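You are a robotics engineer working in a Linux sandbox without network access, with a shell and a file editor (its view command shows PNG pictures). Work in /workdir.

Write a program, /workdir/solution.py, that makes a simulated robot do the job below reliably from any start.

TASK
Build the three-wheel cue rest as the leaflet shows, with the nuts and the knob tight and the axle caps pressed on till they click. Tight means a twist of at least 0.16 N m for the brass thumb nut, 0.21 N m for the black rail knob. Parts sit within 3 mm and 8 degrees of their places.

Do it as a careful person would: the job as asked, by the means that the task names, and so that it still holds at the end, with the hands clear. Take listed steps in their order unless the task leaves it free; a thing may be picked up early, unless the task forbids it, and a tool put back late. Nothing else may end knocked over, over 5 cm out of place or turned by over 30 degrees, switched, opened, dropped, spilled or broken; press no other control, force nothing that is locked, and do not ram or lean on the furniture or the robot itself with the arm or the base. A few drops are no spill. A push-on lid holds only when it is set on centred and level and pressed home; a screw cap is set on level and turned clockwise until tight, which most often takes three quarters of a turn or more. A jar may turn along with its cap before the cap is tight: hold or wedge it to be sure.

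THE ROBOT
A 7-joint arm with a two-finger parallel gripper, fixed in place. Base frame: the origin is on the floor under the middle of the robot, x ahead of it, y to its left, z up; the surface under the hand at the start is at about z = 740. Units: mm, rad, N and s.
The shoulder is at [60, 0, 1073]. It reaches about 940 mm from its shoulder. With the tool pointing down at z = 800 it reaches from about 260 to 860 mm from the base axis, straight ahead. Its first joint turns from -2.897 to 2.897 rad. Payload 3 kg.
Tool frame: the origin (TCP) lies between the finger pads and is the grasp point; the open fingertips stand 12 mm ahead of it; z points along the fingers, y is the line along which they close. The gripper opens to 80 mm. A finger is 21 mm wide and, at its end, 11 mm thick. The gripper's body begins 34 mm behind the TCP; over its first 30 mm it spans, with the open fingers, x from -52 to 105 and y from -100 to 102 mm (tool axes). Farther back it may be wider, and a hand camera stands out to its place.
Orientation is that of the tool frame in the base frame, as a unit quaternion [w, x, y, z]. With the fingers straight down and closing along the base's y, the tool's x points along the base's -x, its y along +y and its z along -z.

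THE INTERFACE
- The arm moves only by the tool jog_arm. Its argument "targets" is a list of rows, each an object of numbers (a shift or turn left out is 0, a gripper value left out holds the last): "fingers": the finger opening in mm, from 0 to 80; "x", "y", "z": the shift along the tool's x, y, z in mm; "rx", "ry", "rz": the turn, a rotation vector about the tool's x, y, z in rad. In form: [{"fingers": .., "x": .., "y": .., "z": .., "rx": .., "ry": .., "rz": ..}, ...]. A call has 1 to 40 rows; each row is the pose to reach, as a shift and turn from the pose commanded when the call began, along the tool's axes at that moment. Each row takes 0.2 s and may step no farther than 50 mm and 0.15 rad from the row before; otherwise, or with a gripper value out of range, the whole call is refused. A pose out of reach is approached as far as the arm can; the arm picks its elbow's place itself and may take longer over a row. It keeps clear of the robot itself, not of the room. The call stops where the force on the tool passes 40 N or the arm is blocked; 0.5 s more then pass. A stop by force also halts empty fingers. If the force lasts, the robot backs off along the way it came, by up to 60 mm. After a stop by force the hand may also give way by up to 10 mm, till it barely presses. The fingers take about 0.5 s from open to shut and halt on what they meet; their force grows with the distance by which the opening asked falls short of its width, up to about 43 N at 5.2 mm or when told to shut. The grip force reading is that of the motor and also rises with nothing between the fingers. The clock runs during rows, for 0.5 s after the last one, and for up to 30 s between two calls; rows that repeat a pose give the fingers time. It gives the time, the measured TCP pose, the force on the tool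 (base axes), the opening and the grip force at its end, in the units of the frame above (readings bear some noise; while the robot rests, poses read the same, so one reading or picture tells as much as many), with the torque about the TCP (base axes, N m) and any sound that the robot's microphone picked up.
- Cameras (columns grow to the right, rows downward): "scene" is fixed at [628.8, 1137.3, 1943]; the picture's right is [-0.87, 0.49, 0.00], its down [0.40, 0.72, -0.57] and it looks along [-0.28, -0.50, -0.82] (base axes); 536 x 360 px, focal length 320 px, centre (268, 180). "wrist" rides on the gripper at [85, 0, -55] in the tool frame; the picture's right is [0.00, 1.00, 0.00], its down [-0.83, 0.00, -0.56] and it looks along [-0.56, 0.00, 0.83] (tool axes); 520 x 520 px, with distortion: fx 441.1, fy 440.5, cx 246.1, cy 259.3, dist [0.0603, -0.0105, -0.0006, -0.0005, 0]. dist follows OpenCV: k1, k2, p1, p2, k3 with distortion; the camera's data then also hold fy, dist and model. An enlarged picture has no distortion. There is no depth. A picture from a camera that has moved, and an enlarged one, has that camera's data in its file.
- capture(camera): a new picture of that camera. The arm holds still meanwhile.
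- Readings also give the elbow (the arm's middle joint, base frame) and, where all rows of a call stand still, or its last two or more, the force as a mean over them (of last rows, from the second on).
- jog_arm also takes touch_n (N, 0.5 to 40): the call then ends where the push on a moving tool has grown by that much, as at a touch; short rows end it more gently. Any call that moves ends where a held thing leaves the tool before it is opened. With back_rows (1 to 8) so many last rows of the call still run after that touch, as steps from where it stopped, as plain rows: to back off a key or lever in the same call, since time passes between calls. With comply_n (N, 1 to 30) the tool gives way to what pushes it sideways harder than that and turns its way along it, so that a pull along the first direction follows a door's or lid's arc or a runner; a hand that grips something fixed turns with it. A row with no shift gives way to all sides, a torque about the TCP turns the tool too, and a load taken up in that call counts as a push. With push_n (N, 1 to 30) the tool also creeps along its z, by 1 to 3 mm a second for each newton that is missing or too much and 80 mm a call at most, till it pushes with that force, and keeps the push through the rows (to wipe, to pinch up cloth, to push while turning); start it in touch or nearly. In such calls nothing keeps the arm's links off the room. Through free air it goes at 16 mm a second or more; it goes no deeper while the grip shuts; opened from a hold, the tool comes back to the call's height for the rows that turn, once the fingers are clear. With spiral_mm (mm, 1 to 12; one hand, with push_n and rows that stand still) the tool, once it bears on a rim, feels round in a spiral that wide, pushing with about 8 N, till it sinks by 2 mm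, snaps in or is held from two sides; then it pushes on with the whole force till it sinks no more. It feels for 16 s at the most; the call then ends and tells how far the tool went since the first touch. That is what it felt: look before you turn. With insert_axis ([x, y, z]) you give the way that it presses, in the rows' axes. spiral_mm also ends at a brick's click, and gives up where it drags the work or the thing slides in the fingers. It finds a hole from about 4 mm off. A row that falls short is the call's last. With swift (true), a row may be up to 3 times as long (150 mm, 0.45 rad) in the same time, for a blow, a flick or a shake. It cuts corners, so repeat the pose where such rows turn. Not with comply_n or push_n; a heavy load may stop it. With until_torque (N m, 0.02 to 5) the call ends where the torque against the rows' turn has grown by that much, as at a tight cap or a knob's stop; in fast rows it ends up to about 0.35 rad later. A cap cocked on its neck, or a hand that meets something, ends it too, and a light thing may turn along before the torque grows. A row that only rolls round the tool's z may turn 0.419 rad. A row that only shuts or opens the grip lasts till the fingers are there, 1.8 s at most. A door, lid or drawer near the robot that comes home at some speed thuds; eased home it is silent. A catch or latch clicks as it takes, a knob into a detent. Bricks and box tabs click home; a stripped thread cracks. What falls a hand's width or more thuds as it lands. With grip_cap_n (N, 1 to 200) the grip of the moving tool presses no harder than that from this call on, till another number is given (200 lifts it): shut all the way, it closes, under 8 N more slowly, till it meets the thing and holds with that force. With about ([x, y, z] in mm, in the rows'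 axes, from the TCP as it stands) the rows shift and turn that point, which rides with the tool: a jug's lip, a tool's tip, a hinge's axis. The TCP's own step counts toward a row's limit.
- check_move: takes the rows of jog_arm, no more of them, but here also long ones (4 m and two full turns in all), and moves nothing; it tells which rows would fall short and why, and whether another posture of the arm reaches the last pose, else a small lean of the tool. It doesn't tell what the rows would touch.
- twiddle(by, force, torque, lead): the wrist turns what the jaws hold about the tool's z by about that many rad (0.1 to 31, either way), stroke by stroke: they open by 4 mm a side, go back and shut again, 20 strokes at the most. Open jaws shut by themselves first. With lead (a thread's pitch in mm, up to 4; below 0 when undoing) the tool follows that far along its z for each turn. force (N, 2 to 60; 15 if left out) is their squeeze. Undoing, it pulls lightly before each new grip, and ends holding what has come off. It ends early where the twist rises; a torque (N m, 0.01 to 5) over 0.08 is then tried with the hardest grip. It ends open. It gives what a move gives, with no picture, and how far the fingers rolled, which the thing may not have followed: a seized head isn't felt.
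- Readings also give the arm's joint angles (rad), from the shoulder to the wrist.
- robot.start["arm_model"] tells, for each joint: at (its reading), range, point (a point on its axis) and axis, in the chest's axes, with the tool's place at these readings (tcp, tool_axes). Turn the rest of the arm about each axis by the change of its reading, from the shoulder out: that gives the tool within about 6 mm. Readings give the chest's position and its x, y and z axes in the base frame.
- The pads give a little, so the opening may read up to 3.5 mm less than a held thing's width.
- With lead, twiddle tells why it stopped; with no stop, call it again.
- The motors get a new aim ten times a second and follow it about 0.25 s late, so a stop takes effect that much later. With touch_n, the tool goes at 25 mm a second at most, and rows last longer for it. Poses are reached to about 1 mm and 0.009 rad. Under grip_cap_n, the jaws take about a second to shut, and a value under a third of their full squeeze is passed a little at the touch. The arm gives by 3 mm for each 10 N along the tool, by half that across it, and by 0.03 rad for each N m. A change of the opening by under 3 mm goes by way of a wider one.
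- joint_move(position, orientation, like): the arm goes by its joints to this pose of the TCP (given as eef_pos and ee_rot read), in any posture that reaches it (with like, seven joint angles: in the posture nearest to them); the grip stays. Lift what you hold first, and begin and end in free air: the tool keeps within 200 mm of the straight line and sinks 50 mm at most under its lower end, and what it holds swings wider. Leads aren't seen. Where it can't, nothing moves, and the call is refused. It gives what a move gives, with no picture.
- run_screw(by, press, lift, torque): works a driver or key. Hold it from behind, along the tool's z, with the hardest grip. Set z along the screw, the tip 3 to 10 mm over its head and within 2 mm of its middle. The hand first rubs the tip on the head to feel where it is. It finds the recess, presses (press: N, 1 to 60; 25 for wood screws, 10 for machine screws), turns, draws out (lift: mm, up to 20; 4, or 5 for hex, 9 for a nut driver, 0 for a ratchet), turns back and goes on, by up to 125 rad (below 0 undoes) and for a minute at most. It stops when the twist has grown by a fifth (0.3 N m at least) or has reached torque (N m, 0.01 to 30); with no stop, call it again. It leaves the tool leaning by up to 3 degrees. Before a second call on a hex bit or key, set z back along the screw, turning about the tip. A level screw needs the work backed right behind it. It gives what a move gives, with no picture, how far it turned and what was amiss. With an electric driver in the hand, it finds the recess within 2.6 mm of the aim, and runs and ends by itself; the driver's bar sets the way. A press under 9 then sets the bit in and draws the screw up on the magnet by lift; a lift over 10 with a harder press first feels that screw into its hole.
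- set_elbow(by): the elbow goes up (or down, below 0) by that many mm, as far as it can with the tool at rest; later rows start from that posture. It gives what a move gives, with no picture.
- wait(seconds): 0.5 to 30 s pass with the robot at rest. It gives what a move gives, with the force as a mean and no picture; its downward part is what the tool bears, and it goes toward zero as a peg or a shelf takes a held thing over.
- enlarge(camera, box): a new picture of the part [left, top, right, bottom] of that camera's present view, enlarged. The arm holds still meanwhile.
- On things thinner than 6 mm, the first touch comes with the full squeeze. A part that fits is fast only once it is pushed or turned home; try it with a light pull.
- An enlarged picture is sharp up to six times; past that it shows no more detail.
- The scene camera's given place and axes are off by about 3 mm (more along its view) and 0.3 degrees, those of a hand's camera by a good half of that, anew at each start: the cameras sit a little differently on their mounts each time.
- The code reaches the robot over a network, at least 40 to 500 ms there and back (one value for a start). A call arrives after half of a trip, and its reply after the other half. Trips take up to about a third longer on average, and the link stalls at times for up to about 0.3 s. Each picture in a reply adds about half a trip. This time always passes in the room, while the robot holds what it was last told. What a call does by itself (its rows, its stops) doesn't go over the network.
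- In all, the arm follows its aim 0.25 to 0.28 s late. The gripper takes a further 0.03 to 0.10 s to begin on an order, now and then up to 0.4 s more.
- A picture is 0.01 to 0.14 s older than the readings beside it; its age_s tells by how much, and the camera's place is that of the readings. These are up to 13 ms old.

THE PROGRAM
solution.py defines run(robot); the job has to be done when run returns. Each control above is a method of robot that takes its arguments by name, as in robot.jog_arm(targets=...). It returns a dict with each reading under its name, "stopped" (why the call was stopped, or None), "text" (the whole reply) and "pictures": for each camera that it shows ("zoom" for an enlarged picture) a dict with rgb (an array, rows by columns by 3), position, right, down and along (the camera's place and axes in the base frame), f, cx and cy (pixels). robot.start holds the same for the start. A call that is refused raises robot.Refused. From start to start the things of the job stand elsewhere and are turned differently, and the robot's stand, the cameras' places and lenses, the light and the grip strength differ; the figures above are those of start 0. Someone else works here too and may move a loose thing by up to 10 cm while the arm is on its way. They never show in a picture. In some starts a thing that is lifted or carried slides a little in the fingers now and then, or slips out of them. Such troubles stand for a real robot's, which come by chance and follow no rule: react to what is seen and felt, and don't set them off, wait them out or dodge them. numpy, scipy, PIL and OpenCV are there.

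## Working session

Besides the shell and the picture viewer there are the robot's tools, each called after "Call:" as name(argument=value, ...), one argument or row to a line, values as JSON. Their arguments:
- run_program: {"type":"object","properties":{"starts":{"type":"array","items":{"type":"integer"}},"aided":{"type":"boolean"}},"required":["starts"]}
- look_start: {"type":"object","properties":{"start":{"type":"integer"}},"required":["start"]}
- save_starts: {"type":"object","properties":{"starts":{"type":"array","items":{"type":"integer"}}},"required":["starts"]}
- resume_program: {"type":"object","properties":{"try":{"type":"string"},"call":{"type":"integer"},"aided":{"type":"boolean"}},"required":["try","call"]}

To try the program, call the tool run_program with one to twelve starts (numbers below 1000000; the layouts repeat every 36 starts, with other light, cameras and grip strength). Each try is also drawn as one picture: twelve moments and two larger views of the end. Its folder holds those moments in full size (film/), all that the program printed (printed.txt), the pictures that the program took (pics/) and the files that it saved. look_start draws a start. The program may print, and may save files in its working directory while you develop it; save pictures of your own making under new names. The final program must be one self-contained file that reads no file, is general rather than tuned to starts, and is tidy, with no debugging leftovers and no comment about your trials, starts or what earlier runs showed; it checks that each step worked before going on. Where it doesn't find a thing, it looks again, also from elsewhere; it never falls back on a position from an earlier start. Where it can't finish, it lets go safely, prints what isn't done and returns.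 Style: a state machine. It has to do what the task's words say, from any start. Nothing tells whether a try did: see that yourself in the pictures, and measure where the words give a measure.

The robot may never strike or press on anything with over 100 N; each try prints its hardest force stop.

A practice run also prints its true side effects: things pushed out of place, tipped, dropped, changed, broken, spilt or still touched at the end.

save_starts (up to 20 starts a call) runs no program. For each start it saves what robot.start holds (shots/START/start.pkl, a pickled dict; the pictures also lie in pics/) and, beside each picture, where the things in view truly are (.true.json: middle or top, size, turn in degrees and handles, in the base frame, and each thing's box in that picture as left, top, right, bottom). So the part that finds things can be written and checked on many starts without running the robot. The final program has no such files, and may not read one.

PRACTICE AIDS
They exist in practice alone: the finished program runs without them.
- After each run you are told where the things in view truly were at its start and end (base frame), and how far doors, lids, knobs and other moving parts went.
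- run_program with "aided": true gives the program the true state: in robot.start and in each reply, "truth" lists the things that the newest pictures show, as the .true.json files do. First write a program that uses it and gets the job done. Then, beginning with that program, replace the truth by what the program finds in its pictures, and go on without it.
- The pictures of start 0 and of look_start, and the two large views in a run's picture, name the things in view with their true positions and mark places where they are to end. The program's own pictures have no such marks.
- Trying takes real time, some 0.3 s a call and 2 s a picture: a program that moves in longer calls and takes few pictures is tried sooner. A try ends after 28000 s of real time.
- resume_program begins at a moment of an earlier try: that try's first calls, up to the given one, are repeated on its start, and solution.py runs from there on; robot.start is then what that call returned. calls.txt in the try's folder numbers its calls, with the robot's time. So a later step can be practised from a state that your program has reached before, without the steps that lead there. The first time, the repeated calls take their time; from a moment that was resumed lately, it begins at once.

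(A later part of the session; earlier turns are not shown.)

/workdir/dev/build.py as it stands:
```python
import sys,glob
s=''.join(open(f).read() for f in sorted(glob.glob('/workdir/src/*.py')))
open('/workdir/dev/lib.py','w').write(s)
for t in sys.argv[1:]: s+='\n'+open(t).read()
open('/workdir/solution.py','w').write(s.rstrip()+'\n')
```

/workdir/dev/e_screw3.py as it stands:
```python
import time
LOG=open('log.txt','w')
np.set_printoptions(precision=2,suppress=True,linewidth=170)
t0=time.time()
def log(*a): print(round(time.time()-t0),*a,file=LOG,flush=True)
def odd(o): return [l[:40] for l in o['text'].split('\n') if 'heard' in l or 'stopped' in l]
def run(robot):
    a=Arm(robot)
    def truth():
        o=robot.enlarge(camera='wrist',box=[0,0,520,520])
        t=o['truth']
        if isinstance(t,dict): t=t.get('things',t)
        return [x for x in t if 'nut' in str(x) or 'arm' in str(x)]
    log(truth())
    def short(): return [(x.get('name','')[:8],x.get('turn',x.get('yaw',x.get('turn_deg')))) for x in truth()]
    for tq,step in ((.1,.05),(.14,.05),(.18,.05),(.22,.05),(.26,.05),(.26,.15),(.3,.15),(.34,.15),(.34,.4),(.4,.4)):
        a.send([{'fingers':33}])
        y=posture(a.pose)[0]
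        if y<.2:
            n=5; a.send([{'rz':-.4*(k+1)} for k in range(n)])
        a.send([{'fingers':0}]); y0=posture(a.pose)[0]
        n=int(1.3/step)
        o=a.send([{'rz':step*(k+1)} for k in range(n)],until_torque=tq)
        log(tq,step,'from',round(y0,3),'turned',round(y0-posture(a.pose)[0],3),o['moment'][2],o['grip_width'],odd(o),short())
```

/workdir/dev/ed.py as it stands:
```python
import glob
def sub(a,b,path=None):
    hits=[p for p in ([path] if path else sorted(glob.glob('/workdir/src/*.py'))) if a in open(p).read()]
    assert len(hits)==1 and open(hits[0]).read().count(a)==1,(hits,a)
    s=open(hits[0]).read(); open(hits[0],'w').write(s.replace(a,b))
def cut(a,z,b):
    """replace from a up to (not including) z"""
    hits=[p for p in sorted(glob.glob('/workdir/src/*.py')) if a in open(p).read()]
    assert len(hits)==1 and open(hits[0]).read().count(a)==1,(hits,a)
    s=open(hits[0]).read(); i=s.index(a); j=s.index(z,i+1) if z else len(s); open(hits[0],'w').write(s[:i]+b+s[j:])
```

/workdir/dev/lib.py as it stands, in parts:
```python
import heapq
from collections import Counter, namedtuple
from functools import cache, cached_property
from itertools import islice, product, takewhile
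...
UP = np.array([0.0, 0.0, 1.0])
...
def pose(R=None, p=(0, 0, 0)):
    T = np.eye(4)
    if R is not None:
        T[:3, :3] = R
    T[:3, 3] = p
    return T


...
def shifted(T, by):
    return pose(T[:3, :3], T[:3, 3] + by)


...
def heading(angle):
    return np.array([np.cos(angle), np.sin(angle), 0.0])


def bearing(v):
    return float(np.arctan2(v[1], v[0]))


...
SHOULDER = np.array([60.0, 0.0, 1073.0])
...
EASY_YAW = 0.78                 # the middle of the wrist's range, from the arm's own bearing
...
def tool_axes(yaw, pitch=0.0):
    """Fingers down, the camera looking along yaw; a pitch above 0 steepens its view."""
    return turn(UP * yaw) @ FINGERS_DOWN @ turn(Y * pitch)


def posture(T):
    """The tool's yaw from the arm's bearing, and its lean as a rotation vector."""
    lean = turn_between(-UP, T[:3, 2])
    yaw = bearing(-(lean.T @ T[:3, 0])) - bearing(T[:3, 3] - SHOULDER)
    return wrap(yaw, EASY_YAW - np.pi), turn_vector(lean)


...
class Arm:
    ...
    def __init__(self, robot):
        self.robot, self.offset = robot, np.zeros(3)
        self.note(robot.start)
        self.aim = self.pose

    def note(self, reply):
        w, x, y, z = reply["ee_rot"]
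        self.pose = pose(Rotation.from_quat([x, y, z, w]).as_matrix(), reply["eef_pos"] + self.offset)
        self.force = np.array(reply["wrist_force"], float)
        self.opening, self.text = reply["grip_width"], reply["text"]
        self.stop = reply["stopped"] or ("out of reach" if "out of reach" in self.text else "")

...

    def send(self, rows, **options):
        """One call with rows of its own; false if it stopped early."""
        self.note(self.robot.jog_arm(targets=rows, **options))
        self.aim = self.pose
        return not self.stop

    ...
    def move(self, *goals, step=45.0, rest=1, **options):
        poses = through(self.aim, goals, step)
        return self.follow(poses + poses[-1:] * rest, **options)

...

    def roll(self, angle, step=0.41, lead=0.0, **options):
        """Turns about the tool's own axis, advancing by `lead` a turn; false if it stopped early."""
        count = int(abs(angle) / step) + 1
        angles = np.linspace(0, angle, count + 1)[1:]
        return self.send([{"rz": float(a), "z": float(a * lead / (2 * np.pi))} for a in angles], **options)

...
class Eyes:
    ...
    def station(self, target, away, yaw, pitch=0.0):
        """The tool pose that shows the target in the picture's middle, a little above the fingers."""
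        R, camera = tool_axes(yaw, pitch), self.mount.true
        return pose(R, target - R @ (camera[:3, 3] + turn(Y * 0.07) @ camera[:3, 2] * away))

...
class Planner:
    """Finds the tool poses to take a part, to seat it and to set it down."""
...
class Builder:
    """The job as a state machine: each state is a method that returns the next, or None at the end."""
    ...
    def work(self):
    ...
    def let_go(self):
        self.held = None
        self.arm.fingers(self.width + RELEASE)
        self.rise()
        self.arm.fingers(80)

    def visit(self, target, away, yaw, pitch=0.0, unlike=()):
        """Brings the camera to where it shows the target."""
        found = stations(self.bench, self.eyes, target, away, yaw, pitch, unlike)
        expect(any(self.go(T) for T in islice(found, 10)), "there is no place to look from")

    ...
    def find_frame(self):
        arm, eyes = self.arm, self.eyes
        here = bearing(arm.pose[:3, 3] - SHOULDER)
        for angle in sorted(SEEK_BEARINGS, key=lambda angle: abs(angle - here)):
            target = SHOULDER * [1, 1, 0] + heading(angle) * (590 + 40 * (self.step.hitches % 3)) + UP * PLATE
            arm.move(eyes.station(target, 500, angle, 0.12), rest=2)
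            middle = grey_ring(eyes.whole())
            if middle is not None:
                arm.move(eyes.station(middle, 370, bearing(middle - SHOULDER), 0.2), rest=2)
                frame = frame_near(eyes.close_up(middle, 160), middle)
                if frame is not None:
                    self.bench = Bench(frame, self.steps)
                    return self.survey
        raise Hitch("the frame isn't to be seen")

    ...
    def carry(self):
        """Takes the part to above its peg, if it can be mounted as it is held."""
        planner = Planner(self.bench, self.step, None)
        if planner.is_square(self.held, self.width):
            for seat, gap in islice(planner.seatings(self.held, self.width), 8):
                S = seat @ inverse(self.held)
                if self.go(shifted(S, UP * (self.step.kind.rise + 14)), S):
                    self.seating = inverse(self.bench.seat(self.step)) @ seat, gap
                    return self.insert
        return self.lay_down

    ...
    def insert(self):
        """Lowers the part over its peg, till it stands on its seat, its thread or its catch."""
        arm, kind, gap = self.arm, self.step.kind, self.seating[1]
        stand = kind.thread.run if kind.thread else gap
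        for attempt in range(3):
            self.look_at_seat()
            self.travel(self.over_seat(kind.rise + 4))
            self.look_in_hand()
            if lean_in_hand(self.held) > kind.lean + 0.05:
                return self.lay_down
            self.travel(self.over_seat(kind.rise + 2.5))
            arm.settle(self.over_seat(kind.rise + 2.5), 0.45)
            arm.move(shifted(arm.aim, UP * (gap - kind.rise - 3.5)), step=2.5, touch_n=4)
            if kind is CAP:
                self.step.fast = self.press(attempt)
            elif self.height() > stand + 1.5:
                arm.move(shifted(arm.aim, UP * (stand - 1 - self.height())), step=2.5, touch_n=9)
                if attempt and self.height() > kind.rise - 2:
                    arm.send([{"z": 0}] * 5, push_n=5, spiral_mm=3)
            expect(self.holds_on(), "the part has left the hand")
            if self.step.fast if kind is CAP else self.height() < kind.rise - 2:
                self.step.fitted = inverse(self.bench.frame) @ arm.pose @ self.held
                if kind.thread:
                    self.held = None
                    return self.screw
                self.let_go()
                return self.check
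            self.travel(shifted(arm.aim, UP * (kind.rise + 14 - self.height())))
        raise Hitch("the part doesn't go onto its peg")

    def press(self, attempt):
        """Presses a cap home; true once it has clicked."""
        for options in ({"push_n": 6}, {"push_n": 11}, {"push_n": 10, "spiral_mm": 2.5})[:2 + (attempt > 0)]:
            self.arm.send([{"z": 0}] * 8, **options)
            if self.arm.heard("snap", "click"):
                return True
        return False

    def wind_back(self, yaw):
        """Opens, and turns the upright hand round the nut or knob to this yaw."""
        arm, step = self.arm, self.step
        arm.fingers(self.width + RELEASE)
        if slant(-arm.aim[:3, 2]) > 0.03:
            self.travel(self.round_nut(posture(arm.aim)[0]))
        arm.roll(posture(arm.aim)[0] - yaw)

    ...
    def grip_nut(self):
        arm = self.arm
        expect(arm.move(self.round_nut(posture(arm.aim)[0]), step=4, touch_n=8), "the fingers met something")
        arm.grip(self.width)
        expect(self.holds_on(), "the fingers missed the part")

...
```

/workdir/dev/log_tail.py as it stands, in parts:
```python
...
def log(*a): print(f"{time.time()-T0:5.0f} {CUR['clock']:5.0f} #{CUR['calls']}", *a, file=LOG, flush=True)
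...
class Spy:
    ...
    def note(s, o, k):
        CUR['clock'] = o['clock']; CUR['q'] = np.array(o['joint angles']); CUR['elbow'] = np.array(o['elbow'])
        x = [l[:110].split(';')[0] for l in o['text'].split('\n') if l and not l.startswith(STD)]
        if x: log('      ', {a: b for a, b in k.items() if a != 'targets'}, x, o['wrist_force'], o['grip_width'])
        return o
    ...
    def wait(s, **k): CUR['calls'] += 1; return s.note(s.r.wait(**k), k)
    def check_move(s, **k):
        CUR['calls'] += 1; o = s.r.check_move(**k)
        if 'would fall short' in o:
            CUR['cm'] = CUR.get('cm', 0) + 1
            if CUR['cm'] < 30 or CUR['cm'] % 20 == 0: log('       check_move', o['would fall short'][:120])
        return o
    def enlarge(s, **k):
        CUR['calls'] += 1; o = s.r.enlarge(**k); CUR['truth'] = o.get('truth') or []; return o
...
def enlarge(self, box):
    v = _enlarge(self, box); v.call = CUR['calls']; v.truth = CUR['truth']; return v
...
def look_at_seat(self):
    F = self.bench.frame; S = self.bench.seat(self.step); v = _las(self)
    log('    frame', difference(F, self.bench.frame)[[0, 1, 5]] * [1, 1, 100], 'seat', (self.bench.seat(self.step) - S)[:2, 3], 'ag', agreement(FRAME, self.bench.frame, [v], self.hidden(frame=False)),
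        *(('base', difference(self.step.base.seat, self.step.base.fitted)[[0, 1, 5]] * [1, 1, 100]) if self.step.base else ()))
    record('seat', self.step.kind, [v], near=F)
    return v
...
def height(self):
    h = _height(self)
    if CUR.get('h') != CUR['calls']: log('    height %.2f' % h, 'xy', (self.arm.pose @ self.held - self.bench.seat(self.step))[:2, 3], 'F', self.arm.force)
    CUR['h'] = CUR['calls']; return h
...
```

```bash
cd /workdir && grep -h -i "torque\|moment\| M " runs/011_start18/printed.txt runs/011_start18/log.txt 2>/dev/null | cut -c1-170 | tail -32
```

```text
19 0.1 0.05 from 0.883 turned 0.219 -0.11 24.5 ['stopped in row 5: the torque grew by the'] [('blue sli', 180.0), ('blue sli', -14.0), ('blue sli', 21.0), ('brass th', -8
28 0.14 0.05 from 0.666 turned 0.079 -0.08 24.6 ['stopped in row 3: the torque grew by the'] [('blue sli', 180.0), ('blue sli', -14.0), ('blue sli', 21.0), ('brass th', -
39 0.18 0.05 from 0.589 turned 0.088 -0.09 24.3 ['stopped in row 3: the torque grew by the'] [('blue sli', 180.0), ('blue sli', -14.0), ('blue sli', 21.0), ('brass th', -
51 0.22 0.05 from 0.504 turned 0.086 -0.11 24.5 ['stopped in row 3: the torque grew by the'] [('blue sli', 180.0), ('blue sli', -14.0), ('blue sli', 21.0), ('brass th', -
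63 0.26 0.05 from 0.419 turned 0.092 -0.05 24.3 ['stopped in row 3: the torque grew by the'] [('blue sli', 180.0), ('blue sli', -14.0), ('blue sli', 21.0), ('brass th', -
75 0.26 0.15 from 0.329 turned 0.041 -0.07 24.6 ['stopped in row 2: the torque grew by the'] [('blue sli', 180.0), ('blue sli', -14.0), ('blue sli', 21.0), ('brass th', -
89 0.3 0.15 from 0.288 turned 0.577 0.09 24.8 ['stopped in row 6: the torque grew by the'] [('blue sli', 179.0), ('blue sli', -14.0), ('blue sli', 21.0), ('brass th', -10
```

```bash
cd /workdir && n=$(grep -m1 "no place to look" runs/018_start2/log.txt | awk '{print substr($3,2)}'); grep "CHOOSE" runs/018_start2/log.txt | sed 's/  */ /g' | cut -d' ' -f4- | sed -n '12,22p' | cut -c1-120; grep check_move runs/018_start2/log.txt | sed 's/  */ /g' | cut -c1-190 | sed -n '1,30p' | awk 'NR%5==1'; grep -c check_move runs/018_start*/log.txt | tr '\n' ' '
```

```text
#752 CHOOSE 9 spacer hitches 0 q [-0.85 0.48 1.09 2.4 -0.74 0.64 -1.47] elbow z 1336.3
#786 CHOOSE 10 spacer hitches 0 q [-0.47 0.46 0.76 2.22 -0.54 0.64 -0.36] elbow z 1329.9
#837 CHOOSE 11 spacer hitches 1 q [-0.61 0.43 0.81 2.28 -0.55 0.63 -0.68] elbow z 1335.8
#872 CHOOSE 12 wheel hitches 0 q [-0.64 0.33 0.9 2.4 -0.48 0.58 -0.41] elbow z 1354.9
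#907 CHOOSE 13 wheel hitches 0 q [ 0.22 0.31 0.09 2.25 -0.05 0.58 -0.69] elbow z 1347.9
#944 CHOOSE 14 wheel hitches 0 q [ 2.17 -0.73 -1.94 2.24 -0.97 0.86 -0.93] elbow z 1288.7
#983 CHOOSE 15 axle cap hitches 0 q [ 2.17 -0.53 -1.92 2.38 -0.79 0.72 -0.2 ] elbow z 1334.3
#1031 CHOOSE 16 axle cap hitches 0 q [ 2.32 -0.66 -1.99 2.2 -0.85 0.85 -0.16] elbow z 1300.9
#1070 CHOOSE 17 axle cap hitches 0 q [ 2.19 -0.65 -1.97 2.24 -0.85 0.82 -0.23] elbow z 1306.7
#1131 CHOOSE 18 clamp bar hitches 1 q [ 2.86 -1.67 -1.59 1.59 -1.87 1.33 0.77] elbow z 1042.9
#1192 CHOOSE 18 clamp bar hitches 2 q [ 2.85 -1.64 -1.61 1.6 -1.85 1.31 0.78] elbow z 1047.4
 1723 1414 #1071 check_move row 6, 7 (row 6: joint 1 at its end (1 is at the shoulder); short by 26.0 mm and 0.052 rad; another posture of the arm r
 1726 1414 #1076 check_move row 9, 10, 11, 12 (row 9: joint 1 at its end (1 is at the shoulder); short by 6.0 mm and 0.017 rad; another posture of t
 1727 1414 #1081 check_move row 10, 11 (row 10: joint 1 at its end (1 is at the shoulder); short by 27.0 mm and 0.07 rad; another posture of the arm
 1729 1414 #1086 check_move row 10, 11, 12 (row 10: joint 1 at its end (1 is at the shoulder); short by 21.0 mm and 0.087 rad; another posture of th
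 1731 1414 #1091 check_move row 4, 5 (row 4: joint 1 at its end (1 is at the shoulder); short by 76.0 mm and 0.0 rad; another posture of the arm rea
 1737 1423 #1100 check_move row 2, 3, 4, 5, 6, 7, 8, 9, 10, 11, 12, 13 (row 2: joint 1, 2 at its end (1 is at the shoulder); short by 2.0 mm and 0.0
runs/018_start1/log.txt:0 runs/018_start10/log.txt:0 runs/018_start14/log.txt:0 runs/018_start18/log.txt:0 runs/018_start2/log.txt:60 runs/018_start3/log.txt:0 runs/018_start4/log.txt:0 runs/018_start5/log.txt:0 runs/018_start6/log.txt:0 runs/018_start9/log.txt:0 
```

```bash
cd /workdir && grep -n "turned" -B8 -A2 dev/e_screw3.py | cut -c1-200 | head -30; grep -h "M\b\|moment" runs/010_start18/printed.txt | head -3 | cut -c1-200; grep -c . runs/010_start18/printed.txt; cat runs/018_start*/log.txt | grep CHOOSE | sed 's/.*q \[//; s/\].*//' | awk '{a=$3<0?-$3:$3; h[int(a*5)]++} END{for(i=0;i<15;i++) printf "%d ", h[i]; print ""}'
```

```text
16-    for tq,step in ((.1,.05),(.14,.05),(.18,.05),(.22,.05),(.26,.05),(.26,.15),(.3,.15),(.34,.15),(.34,.4),(.4,.4)):
17-        a.send([{'fingers':33}])
18-        y=posture(a.pose)[0]
19-        if y<.2:
20-            n=5; a.send([{'rz':-.4*(k+1)} for k in range(n)])
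21-        a.send([{'fingers':0}]); y0=posture(a.pose)[0]
22-        n=int(1.3/step)
23-        o=a.send([{'rz':step*(k+1)} for k in range(n)],until_torque=tq)
24:        log(tq,step,'from',round(y0,3),'turned',round(y0-posture(a.pose)[0],3),o['moment'][2],o['grip_width'],odd(o),short())
0
15 19 54 44 43 28 3 8 6 10 13 3 1 0 0 
```

```bash
cd /workdir && sed -n '1,200p' runs/010_start18/printed.txt | tail -42 | cut -c1-110
```

```text
(no output)
```

```bash
cd /workdir && python3 - <<'E'
import sys; sys.path.insert(0,'dev')
from ed import *
sub('''        self.robot, self.offset = robot, np.zeros(3)
''','''        self.robot, self.offset, self.sounds = robot, np.zeros(3), []
''')
cut('''        self.force = np.array(reply["wrist_force"], float)''','''    def send(self, rows''','''        self.opening, self.joints, self.twist = reply["grip_width"], reply["joint angles"], reply["moment"][2]
        self.stop = reply["stopped"] or ("out of reach" if "out of reach" in reply["text"] else "")
        self.sounds += [word for line in reply["text"].splitlines() if line.startswith("heard")
                        for word in re.findall("snap|click|pop", line)]

''')
sub("import heapq\n","import heapq\nimport re\n")
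sub('''    def roll(self, angle,''','''    def untwist(self):
        """Brings the elbow back over the line from the shoulder to the tool, if it has strayed far from there."""
        way = bearing(self.pose[:3, 3] - SHOULDER)
        if max(abs(self.joints[0] - way), abs(self.joints[2])) > 1.5:
            home = pose(tool_axes(way + EASY_YAW), SHOULDER + 470 * heading(way) - 130 * UP)
            self.move(shifted(self.aim, UP * max(0.0, (home - self.aim)[2, 3])), home, rest=2)
            self.note(self.robot.set_elbow(by=200))
            turned = np.roll(Rotation.from_matrix(home[:3, :3]).as_quat(), 1)
            with suppress(self.robot.Refused):
                self.note(self.robot.joint_move(position=home[:3, 3].tolist(), orientation=turned.tolist(),
                                                like=[way, 0, 0, 2.3, 0, 0.85, -0.78]))
            self.aim = self.pose

    def roll(self, angle,''')
sub("from functools import cache","from contextlib import suppress\nfrom functools import cache")
sub('''        """Brings the camera to where it shows the target."""
''','''        """Brings the camera to where it shows the target."""
        self.arm.untwist()
''')
sub('''        planner = Planner(self.bench, self.step, None)
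        if planner.is_square''','''        self.arm.untwist()
        planner = Planner(self.bench, self.step, None)
        if planner.is_square''')
sub('''            arm.move(eyes.station(target, 500, angle, 0.12), rest=2)
''','''            arm.untwist()
            arm.move(eyes.station(target, 500, angle, 0.12), rest=2)
''')
sub("                self.step.fast = self.press(attempt)\n","                self.step.fast = self.press()\n")
sub('''        for attempt in range(3):
            self.look_at_seat()
''','''        for attempt in range(3):
            arm.sounds.clear()
            self.look_at_seat()
''')
cut("    def press(self, attempt):","    def wind_back(self, yaw):",'''    def press(self):
        """Presses a cap home; true once it has clicked."""
        arm = self.arm
        for force in (5, 8, 12):
            if not arm.sounds or self.height() > 1.5:
                arm.send([{"z": 0}] * 8, push_n=force)
        return self.height() < 1.5 and arm.sounds[-1:] in (["snap"], ["click"])

''')
s=open('dev/log_tail.py').read()
s=s.replace("'F', self.arm.force)","'F', CUR['F'])").replace("CUR['clock'] = o['clock'];","CUR['clock'] = o['clock']; CUR['F'] = np.array(o['wrist_force']);")
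s=s.replace("    def check_move(s, **k):","""    def set_elbow(s, **k): CUR['calls'] += 1; q = CUR['q']; o = s.note(s.r.set_elbow(**k), {}); log('    set_elbow', q, CUR['q']); return o
    def joint_move(s, **k):
        CUR['calls'] += 1
        try: o = s.note(s.r.joint_move(**k), {})
        except s.r.Refused as e: log('    joint_move refused', e); raise
        log('    joint_move', CUR['q']); return o
    def check_move(s, **k):""")
open('dev/log_tail.py','w').write(s)
E
cat > dev/e_twist.py <<'E'
def tighten(self):
    arm, robot = self.arm, self.robot
    def yaw():
        o = robot.enlarge(camera='wrist', box=[150, 250, 350, 450])
        ts = [t for t in o['truth'] if t['name'].endswith('nut') and np.linalg.norm(np.array(t['centre']) - arm.pose[:3, 3]) < 30]
        return ts[0]['yaw'] if ts else None
    def M():
        out = [arm.twist]
        for _ in range(2): arm.wait(); out.append(arm.twist)
        return out
    for n in range(5):
        self.wind_back(1.6 + 0.13 * n); self.look_at_seat(); free = M(); self.grip_nut(); log('X grip free', free, 'M', M(), 'nut', yaw(), 'w', arm.opening)
        for k in range(3 if n < 4 else 0):
            y = posture(arm.pose)[0]; arm.roll(1.2 if k == 0 else 0.4, step=0.05, until_torque=0.24)
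            log('X   twist by %.2f' % (y - posture(arm.pose)[0]), arm.stop[:12], 'M', M(), 'nut', yaw(), 'w', arm.opening)
        if n == 4:
            for k in range(12):
                arm.roll(0.07, step=0.04); log('X   step M', M()[:2], 'nut', yaw(), 'w', arm.opening)
    self.step.fast = True; self.let_go()
    way = bearing(arm.pose[:3, 3] - SHOULDER); home = pose(tool_axes(way + EASY_YAW), SHOULDER + 470 * heading(way) - 130 * UP)
    arm.move(shifted(arm.aim, UP * 100), home)
    arm.note(robot.joint_move(position=home[:3, 3].tolist(), orientation=np.roll(Rotation.from_matrix(home[:3, :3]).as_quat(), 1).tolist(), like=[way + 2, -0.5, -2, 2.3, -0.8, 0.85, -0.78])); arm.aim = arm.pose
    arm.move(shifted(home, heading(way) * 150 - UP * 60)); log('X flipped', arm.joints)
    return self.check
Builder.tighten = tighten
def main(b):
    for i, s in enumerate(b.steps):
        if i not in (0, 3, 6): s.done = True
    b.work()
CUR['main'] = main
E
python3 dev/build.py dev/log_tail.py dev/e_twist.py
```

```text
(no output)
```

Call:
run_program(
  starts=[4,2],
  aided=true,
)

```text
start 4: the program ran to its end; ended at 776 s after 607 calls; force stops 0; side effects: none; picture: runs/020_start4/film.png
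truly, at the start (base frame, mm): blue slide arm middle [421.0, 178.0, 757.0], turned 98.0 degrees; white nylon spacer middle [640.0, -199.0, 753.0], turned -99.0 degrees; orange rest wheel middle [423.0, -140.0, 745.0], turned 109.0 degrees; blue slide arm middle [564.0, 427.0, 766.0], turned 78.0 degrees; orange rest wheel middle [436.0, -84.0, 751.0], turned -86.0 degrees; blue slide arm middle [503.0, 369.0, 766.0], turned -92.0 degrees; white nylon spacer middle [455.0, -237.0, 753.0], turned 5.0 degrees; orange rest wheel middle [412.0, -10.0, 745.0], turned -55.0 degrees; rail clamp bar middle [447.0, 400.0, 754.0], turned 82.0 degrees; brass thumb nut middle [700.0, -189.0, 756.0], turned -174.0 degrees; black axle cap middle [742.0, -7.0, 745.0], turned 75.0 degrees; brass thumb nut middle [652.0, -341.0, 748.0], turned 171.0 degrees; black axle cap middle [480.0, -81.0, 754.0], turned 39.0 degrees; brass thumb nut middle [676.0, -290.0, 748.0], turned 148.0 degrees; black axle cap middle [517.0, -185.0, 754.0], turned -126.0 degrees; black rail knob middle [593.0, -139.0, 758.0], turned -168.0 degrees
truly, at the end (base frame, mm): blue slide arm middle [505.0, 95.0, 778.0], turned 177.0 degrees; wide steel washer middle [496.0, 250.0, 758.0], turned -90.0 degrees; blue slide arm middle [564.0, 427.0, 766.0], turned 78.0 degrees; wide steel washer middle [556.0, 250.0, 758.0], turned -90.0 degrees; orange rest wheel middle [434.0, -84.0, 750.0], turned -88.0 degrees; blue slide arm middle [504.0, 369.0, 766.0], turned -92.0 degrees; wide steel washer middle [483.0, 97.0, 772.0], turned -108.0 degrees; rail clamp bar middle [448.0, 400.0, 754.0], turned 82.0 degrees; brass thumb nut middle [482.0, 97.0, 780.0], turned -171.0 degrees; black axle cap middle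 [742.0, -7.0, 745.0], turned 75.0 degrees; black axle cap middle [481.0, -81.0, 754.0], turned 39.0 degrees; black rail knob middle [593.0, -139.0, 758.0], turned -168.0 degrees; cue rest frame middle [577.0, 93.0, 773.0], turned -93.0 degrees; cue rest board middle [584.0, 90.0, 750.0], turned -90.0 degrees; cue rest leaflet middle [868.0, 165.0, 873.0], turned -89.0 degrees
thumb nut: it isn't on its stud
The cue rest is built.

start 2: the program ran to its end; ended at 440 s after 363 calls; force stops 0; side effects: none; picture: runs/020_start2/film.png
truly, at the start (base frame, mm): blue slide arm middle [540.0, 506.0, 757.0], turned 176.0 degrees; wide steel washer middle [495.0, 300.0, 758.0], turned -90.0 degrees; white nylon spacer middle [743.0, 116.0, 744.0], turned -43.0 degrees; orange rest wheel middle [419.0, 13.0, 745.0], turned 157.0 degrees; blue slide arm middle [437.0, 367.0, 766.0], turned -9.0 degrees; wide steel washer middle [555.0, 300.0, 758.0], turned -90.0 degrees; orange rest wheel middle [412.0, -159.0, 745.0], turned -169.0 degrees; blue slide arm middle [429.0, 452.0, 763.0], turned 70.0 degrees; wide steel washer middle [615.0, 300.0, 758.0], turned -90.0 degrees; white nylon spacer middle [413.0, 199.0, 744.0], turned -99.0 degrees; orange rest wheel middle [737.0, 164.0, 745.0], turned 88.0 degrees; rail clamp bar middle [657.0, 473.0, 754.0], turned -55.0 degrees; brass thumb nut middle [708.0, -165.0, 756.0], turned 38.0 degrees; brass thumb nut middle [548.0, -288.0, 748.0], turned 137.0 degrees; black rail knob middle [640.0, -21.0, 758.0], turned -153.0 degrees
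truly, at the end (base frame, mm): blue slide arm middle [540.0, 506.0, 757.0], turned 176.0 degrees; wide steel washer middle [482.0, 144.0, 772.0], turned -107.0 degrees; white nylon spacer middle [743.0, 116.0, 744.0], turned -43.0 degrees; orange rest wheel middle [419.0, 13.0, 745.0], turned 157.0 degrees; blue slide arm middle [504.0, 144.0, 778.0], turned 178.0 degrees; wide steel washer middle [555.0, 300.0, 758.0], turned -90.0 degrees; orange rest wheel middle [412.0, -159.0, 745.0], turned -169.0 degrees; blue slide arm middle [429.0, 452.0, 763.0], turned 70.0 degrees; wide steel washer middle [615.0, 300.0, 758.0], turned -90.0 degrees; white nylon spacer middle [413.0, 199.0, 744.0], turned -99.0 degrees; orange rest wheel middle [737.0, 164.0, 745.0], turned 88.0 degrees; rail clamp bar middle [657.0, 473.0, 754.0], turned -55.0 degrees; brass thumb nut middle [708.0, -165.0, 756.0], turned 38.0 degrees; brass thumb nut middle [548.0, -288.0, 748.0], turned 137.0 degrees; brass thumb nut middle [482.0, 145.0, 780.0], turned 52.0 degrees; black rail knob middle [640.0, -21.0, 758.0], turned -153.0 degrees
The cue rest is built.
```

```bash
cd /workdir && dev/lg 020_start4 | grep "X \|elbow \[\|joint_move\|PRINT\|END" | cut -d' ' -f2- | cut -c1-130; dev/lg 020_start2 | grep "X \|elbow \[\|joint_move\|PRINT\|END" | cut -d' ' -f2- | cut -c1-130
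```

```text
X grip free [0.0, 0.0, -0.03] M [0.02, -0.05, -0.01] nut -150.0 w 25.2
X twist by 0.40 stopped in r M [-0.08, -0.03, -0.04] nut -158.0 w 24.6
X twist by 0.02 stopped in r M [-0.09, 0.02, -0.01] nut -160.0 w 24.6
X twist by 0.03 stopped in r M [-0.01, -0.04, 0.0] nut -160.0 w 24.6
X grip free [0.01, 0.01, 0.0] M [0.0, -0.01, -0.04] nut -160.0 w 24.3
X twist by 0.06 stopped in r M [-0.04, 0.01, -0.02] nut -161.0 w 24.3
X twist by 0.03 stopped in r M [-0.06, 0.0, 0.01] nut -161.0 w 24.3
X twist by 0.02 stopped in r M [0.01, 0.06, 0.07] nut -161.0 w 24.5
X grip free [0.03, 0.0, -0.01] M [0.01, 0.01, -0.01] nut -161.0 w 25.0
X twist by 0.22 stopped in r M [0.0, -0.07, -0.04] nut -162.0 w 24.5
X twist by 0.02 stopped in r M [0.02, 0.06, 0.05] nut -162.0 w 24.6
X twist by 0.40 M [-0.03, -0.03, -0.04] nut -162.0 w 24.7
X grip free [0.02, -0.01, 0.02] M [0.0, 0.05, -0.04] nut -162.0 w 24.8
X twist by 0.38 stopped in r M [-0.03, 0.0, 0.01] nut -163.0 w 24.6
X twist by 0.40 M [-0.02, 0.02, -0.06] nut -163.0 w 24.7
X twist by 0.12 stopped in r M [-0.05, -0.03, 0.01] nut -164.0 w 24.6
X grip free [-0.01, -0.01, 0.0] M [0.02, 0.08, 0.06] nut -163.0 w 24.5
X step M [0.15, 0.11] nut -163.0 w 24.5
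X step M [0.21, 0.07] nut -164.0 w 25.0
X step M [0.17, 0.06] nut -164.0 w 24.9
X step M [0.07, -0.02] nut -164.0 w 24.9
X step M [0.0, 0.0] nut -164.0 w 24.8
X step M [-0.03, -0.05] nut -164.0 w 24.7
X step M [0.1, 0.08] nut -164.0 w 24.7
X step M [0.24, 0.16] nut -165.0 w 24.7
X step M [0.22, 0.06] nut -165.0 w 24.7
X step M [0.13, 0.1] nut -165.0 w 24.8
X step M [0.14, 0.08] nut -165.0 w 24.9
X step M [0.09, 0.01] nut -166.0 w 24.9
joint_move [ 1.64 -0.23 -1.45 2.47 -0.34 0.73 -0.53]
X flipped [2.546, -0.682, -2.269, 1.918, -0.688, 0.873, -0.342]
set_elbow [ 1.52 -0.12 -1.32 2.48 -0.18 0.7 -0.65] [ 1.52 -0.12 -1.32 2.48 -0.18 0.7 -0.65]
joint_move [ 0.36 -0.03 -0.15 2.48 -0.01 0.7 -0.77]
PRINT thumb nut: it isn't on its stud
X grip free [0.01, -0.03, -0.01] M [0.0, 0.05, -0.03] nut -165.0 w 24.6
X twist by 1.13 stopped in r M [-0.02, -0.05, 0.13] nut -166.0 w 24.6
X twist by 0.41 M [0.06, 0.02, -0.01] nut -166.0 w 24.6
X twist by 0.09 stopped in r M [-0.06, 0.04, -0.05] nut -166.0 w 24.6
X grip free [0.02, -0.02, 0.0] M [-0.02, 0.04, -0.07] nut -166.0 w 25.0
X twist by 0.18 stopped in r M [-0.1, 0.0, 0.03] nut -166.0 w 24.7
X twist by 0.03 stopped in r M [-0.03, 0.08, 0.11] nut -167.0 w 24.5
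X twist by 0.40 M [0.04, -0.07, 0.03] nut -167.0 w 24.7
X grip free [0.01, -0.03, 0.02] M [0.11, 0.02, 0.12] nut -167.0 w 25.0
X twist by 0.33 stopped in r M [-0.05, 0.0, 0.05] nut -167.0 w 24.5
X twist by 0.40 M [0.04, -0.1, -0.03] nut -167.0 w 24.4
X twist by 0.12 stopped in r M [-0.05, 0.04, 0.0] nut -167.0 w 24.4
X grip free [0.0, -0.01, 0.01] M [-0.01, 0.02, 0.03] nut -167.0 w 24.5
X twist by 0.51 stopped in r M [0.07, 0.01, 0.03] nut -169.0 w 24.4
X twist by 0.01 stopped in r M [-0.02, 0.05, -0.01] nut -169.0 w 24.4
X twist by 0.40 M [0.04, -0.04, -0.01] nut -169.0 w 24.6
X grip free [-0.04, -0.03, -0.03] M [-0.01, 0.01, -0.05] nut -168.0 w 24.7
X step M [0.14, 0.09] nut -168.0 w 24.7
X step M [0.22, 0.2] nut -169.0 w 24.7
X step M [0.16, 0.08] nut -169.0 w 24.7
X step M [0.1, 0.05] nut -169.0 w 25.2
X step M [0.12, -0.01] nut -169.0 w 25.2
X step M [0.06, 0.01] nut -170.0 w 24.7
X step M [0.02, -0.04] nut -170.0 w 24.6
X step M [0.08, -0.02] nut -170.0 w 24.3
X step M [0.14, 0.07] nut -170.0 w 24.3
X step M [0.2, 0.17] nut -170.0 w 24.7
X step M [0.17, 0.16] nut -171.0 w 24.8
X step M [0.15, 0.14] nut -171.0 w 25.1
joint_move [ 1.65 -0.23 -1.45 2.47 -0.34 0.73 -0.53]
X flipped [2.552, -0.675, -2.265, 1.929, -0.686, 0.866, -0.353]
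set_elbow [ 1.61 -0.13 -1.4 2.45 -0.19 0.73 -0.64] [ 1.61 -0.13 -1.4 2.45 -0.19 0.73 -0.64]
joint_move [ 0.32 -0.03 -0.1 2.48 -0.01 0.7 -0.77]
PRINT The cue rest is built.
END 20 hitches [1, 0, 0, 0, 0, 0, 3, 0, 0, 0, 0, 0, 0, 0, 0, 0, 0, 0, 0, 0] cpu 46
X grip free [0.0, 0.01, -0.03] M [0.03, 0.03, 0.0] nut 80.0 w 24.3
X twist by 0.32 stopped in r M [0.0, 0.06, 0.03] nut 62.0 w 24.3
X twist by 0.05 stopped in r M [-0.1, -0.09, -0.01] nut 60.0 w 24.3
X twist by 0.01 stopped in r M [-0.13, -0.07, -0.05] nut 59.0 w 24.3
X grip free [-0.03, -0.01, 0.01] M [0.01, -0.02, 0.05] nut 59.0 w 24.3
X twist by 0.03 stopped in r M [0.01, 0.06, 0.13] nut 58.0 w 24.4
X twist by 0.03 stopped in r M [-0.04, 0.03, -0.02] nut 57.0 w 24.5
X twist by 0.02 stopped in r M [-0.05, 0.0, 0.06] nut 57.0 w 24.5
X grip free [-0.02, 0.01, 0.01] M [-0.01, -0.07, -0.04] nut 56.0 w 24.9
X twist by 0.19 stopped in r M [-0.08, -0.07, 0.05] nut 56.0 w 24.2
X twist by 0.03 stopped in r M [0.03, 0.05, 0.07] nut 56.0 w 24.7
X twist by 0.02 stopped in r M [-0.03, 0.04, 0.01] nut 56.0 w 24.7
X grip free [-0.01, -0.01, -0.05] M [-0.03, 0.06, 0.04] nut 56.0 w 24.9
X twist by 0.36 stopped in r M [-0.02, -0.05, 0.04] nut 55.0 w 24.2
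X twist by 0.40 M [0.01, -0.08, -0.02] nut 55.0 w 24.2
X twist by 0.11 stopped in r M [-0.08, -0.04, 0.03] nut 55.0 w 24.2
X grip free [0.0, 0.03, 0.02] M [-0.02, 0.07, 0.15] nut 55.0 w 24.5
X step M [0.22, 0.09] nut 54.0 w 24.8
X step M [0.15, 0.11] nut 54.0 w 24.9
X step M [0.16, 0.15] nut 54.0 w 24.7
X step M [0.08, 0.0] nut 54.0 w 24.7
X step M [0.06, 0.0] nut 54.0 w 24.9
X step M [0.05, -0.07] nut 54.0 w 24.8
X step M [0.18, 0.12] nut 54.0 w 24.4
X step M [0.23, 0.14] nut 53.0 w 24.6
X step M [0.17, 0.1] nut 53.0 w 24.7
X step M [0.19, 0.09] nut 53.0 w 24.8
X step M [0.12, 0.05] nut 53.0 w 24.9
X step M [0.05, 0.06] nut 52.0 w 24.8
joint_move [ 1.76 -0.23 -1.45 2.46 -0.35 0.73 -0.52]
X flipped [2.628, -0.709, -2.213, 1.913, -0.724, 0.895, -0.33]
set_elbow [ 1.82 -0.28 -1.5 2.45 -0.41 0.75 -0.49] [ 1.79 -0.21 -1.47 2.46 -0.3 0.73 -0.56]
joint_move [ 0.44 -0.03 -0.11 2.48 -0.01 0.69 -0.78]
PRINT The cue rest is built.
END 20 hitches [0, 0, 0, 0, 0, 0, 0, 0, 0, 0, 0, 0, 0, 0, 0, 0, 0, 0, 0, 0] cpu 33
```

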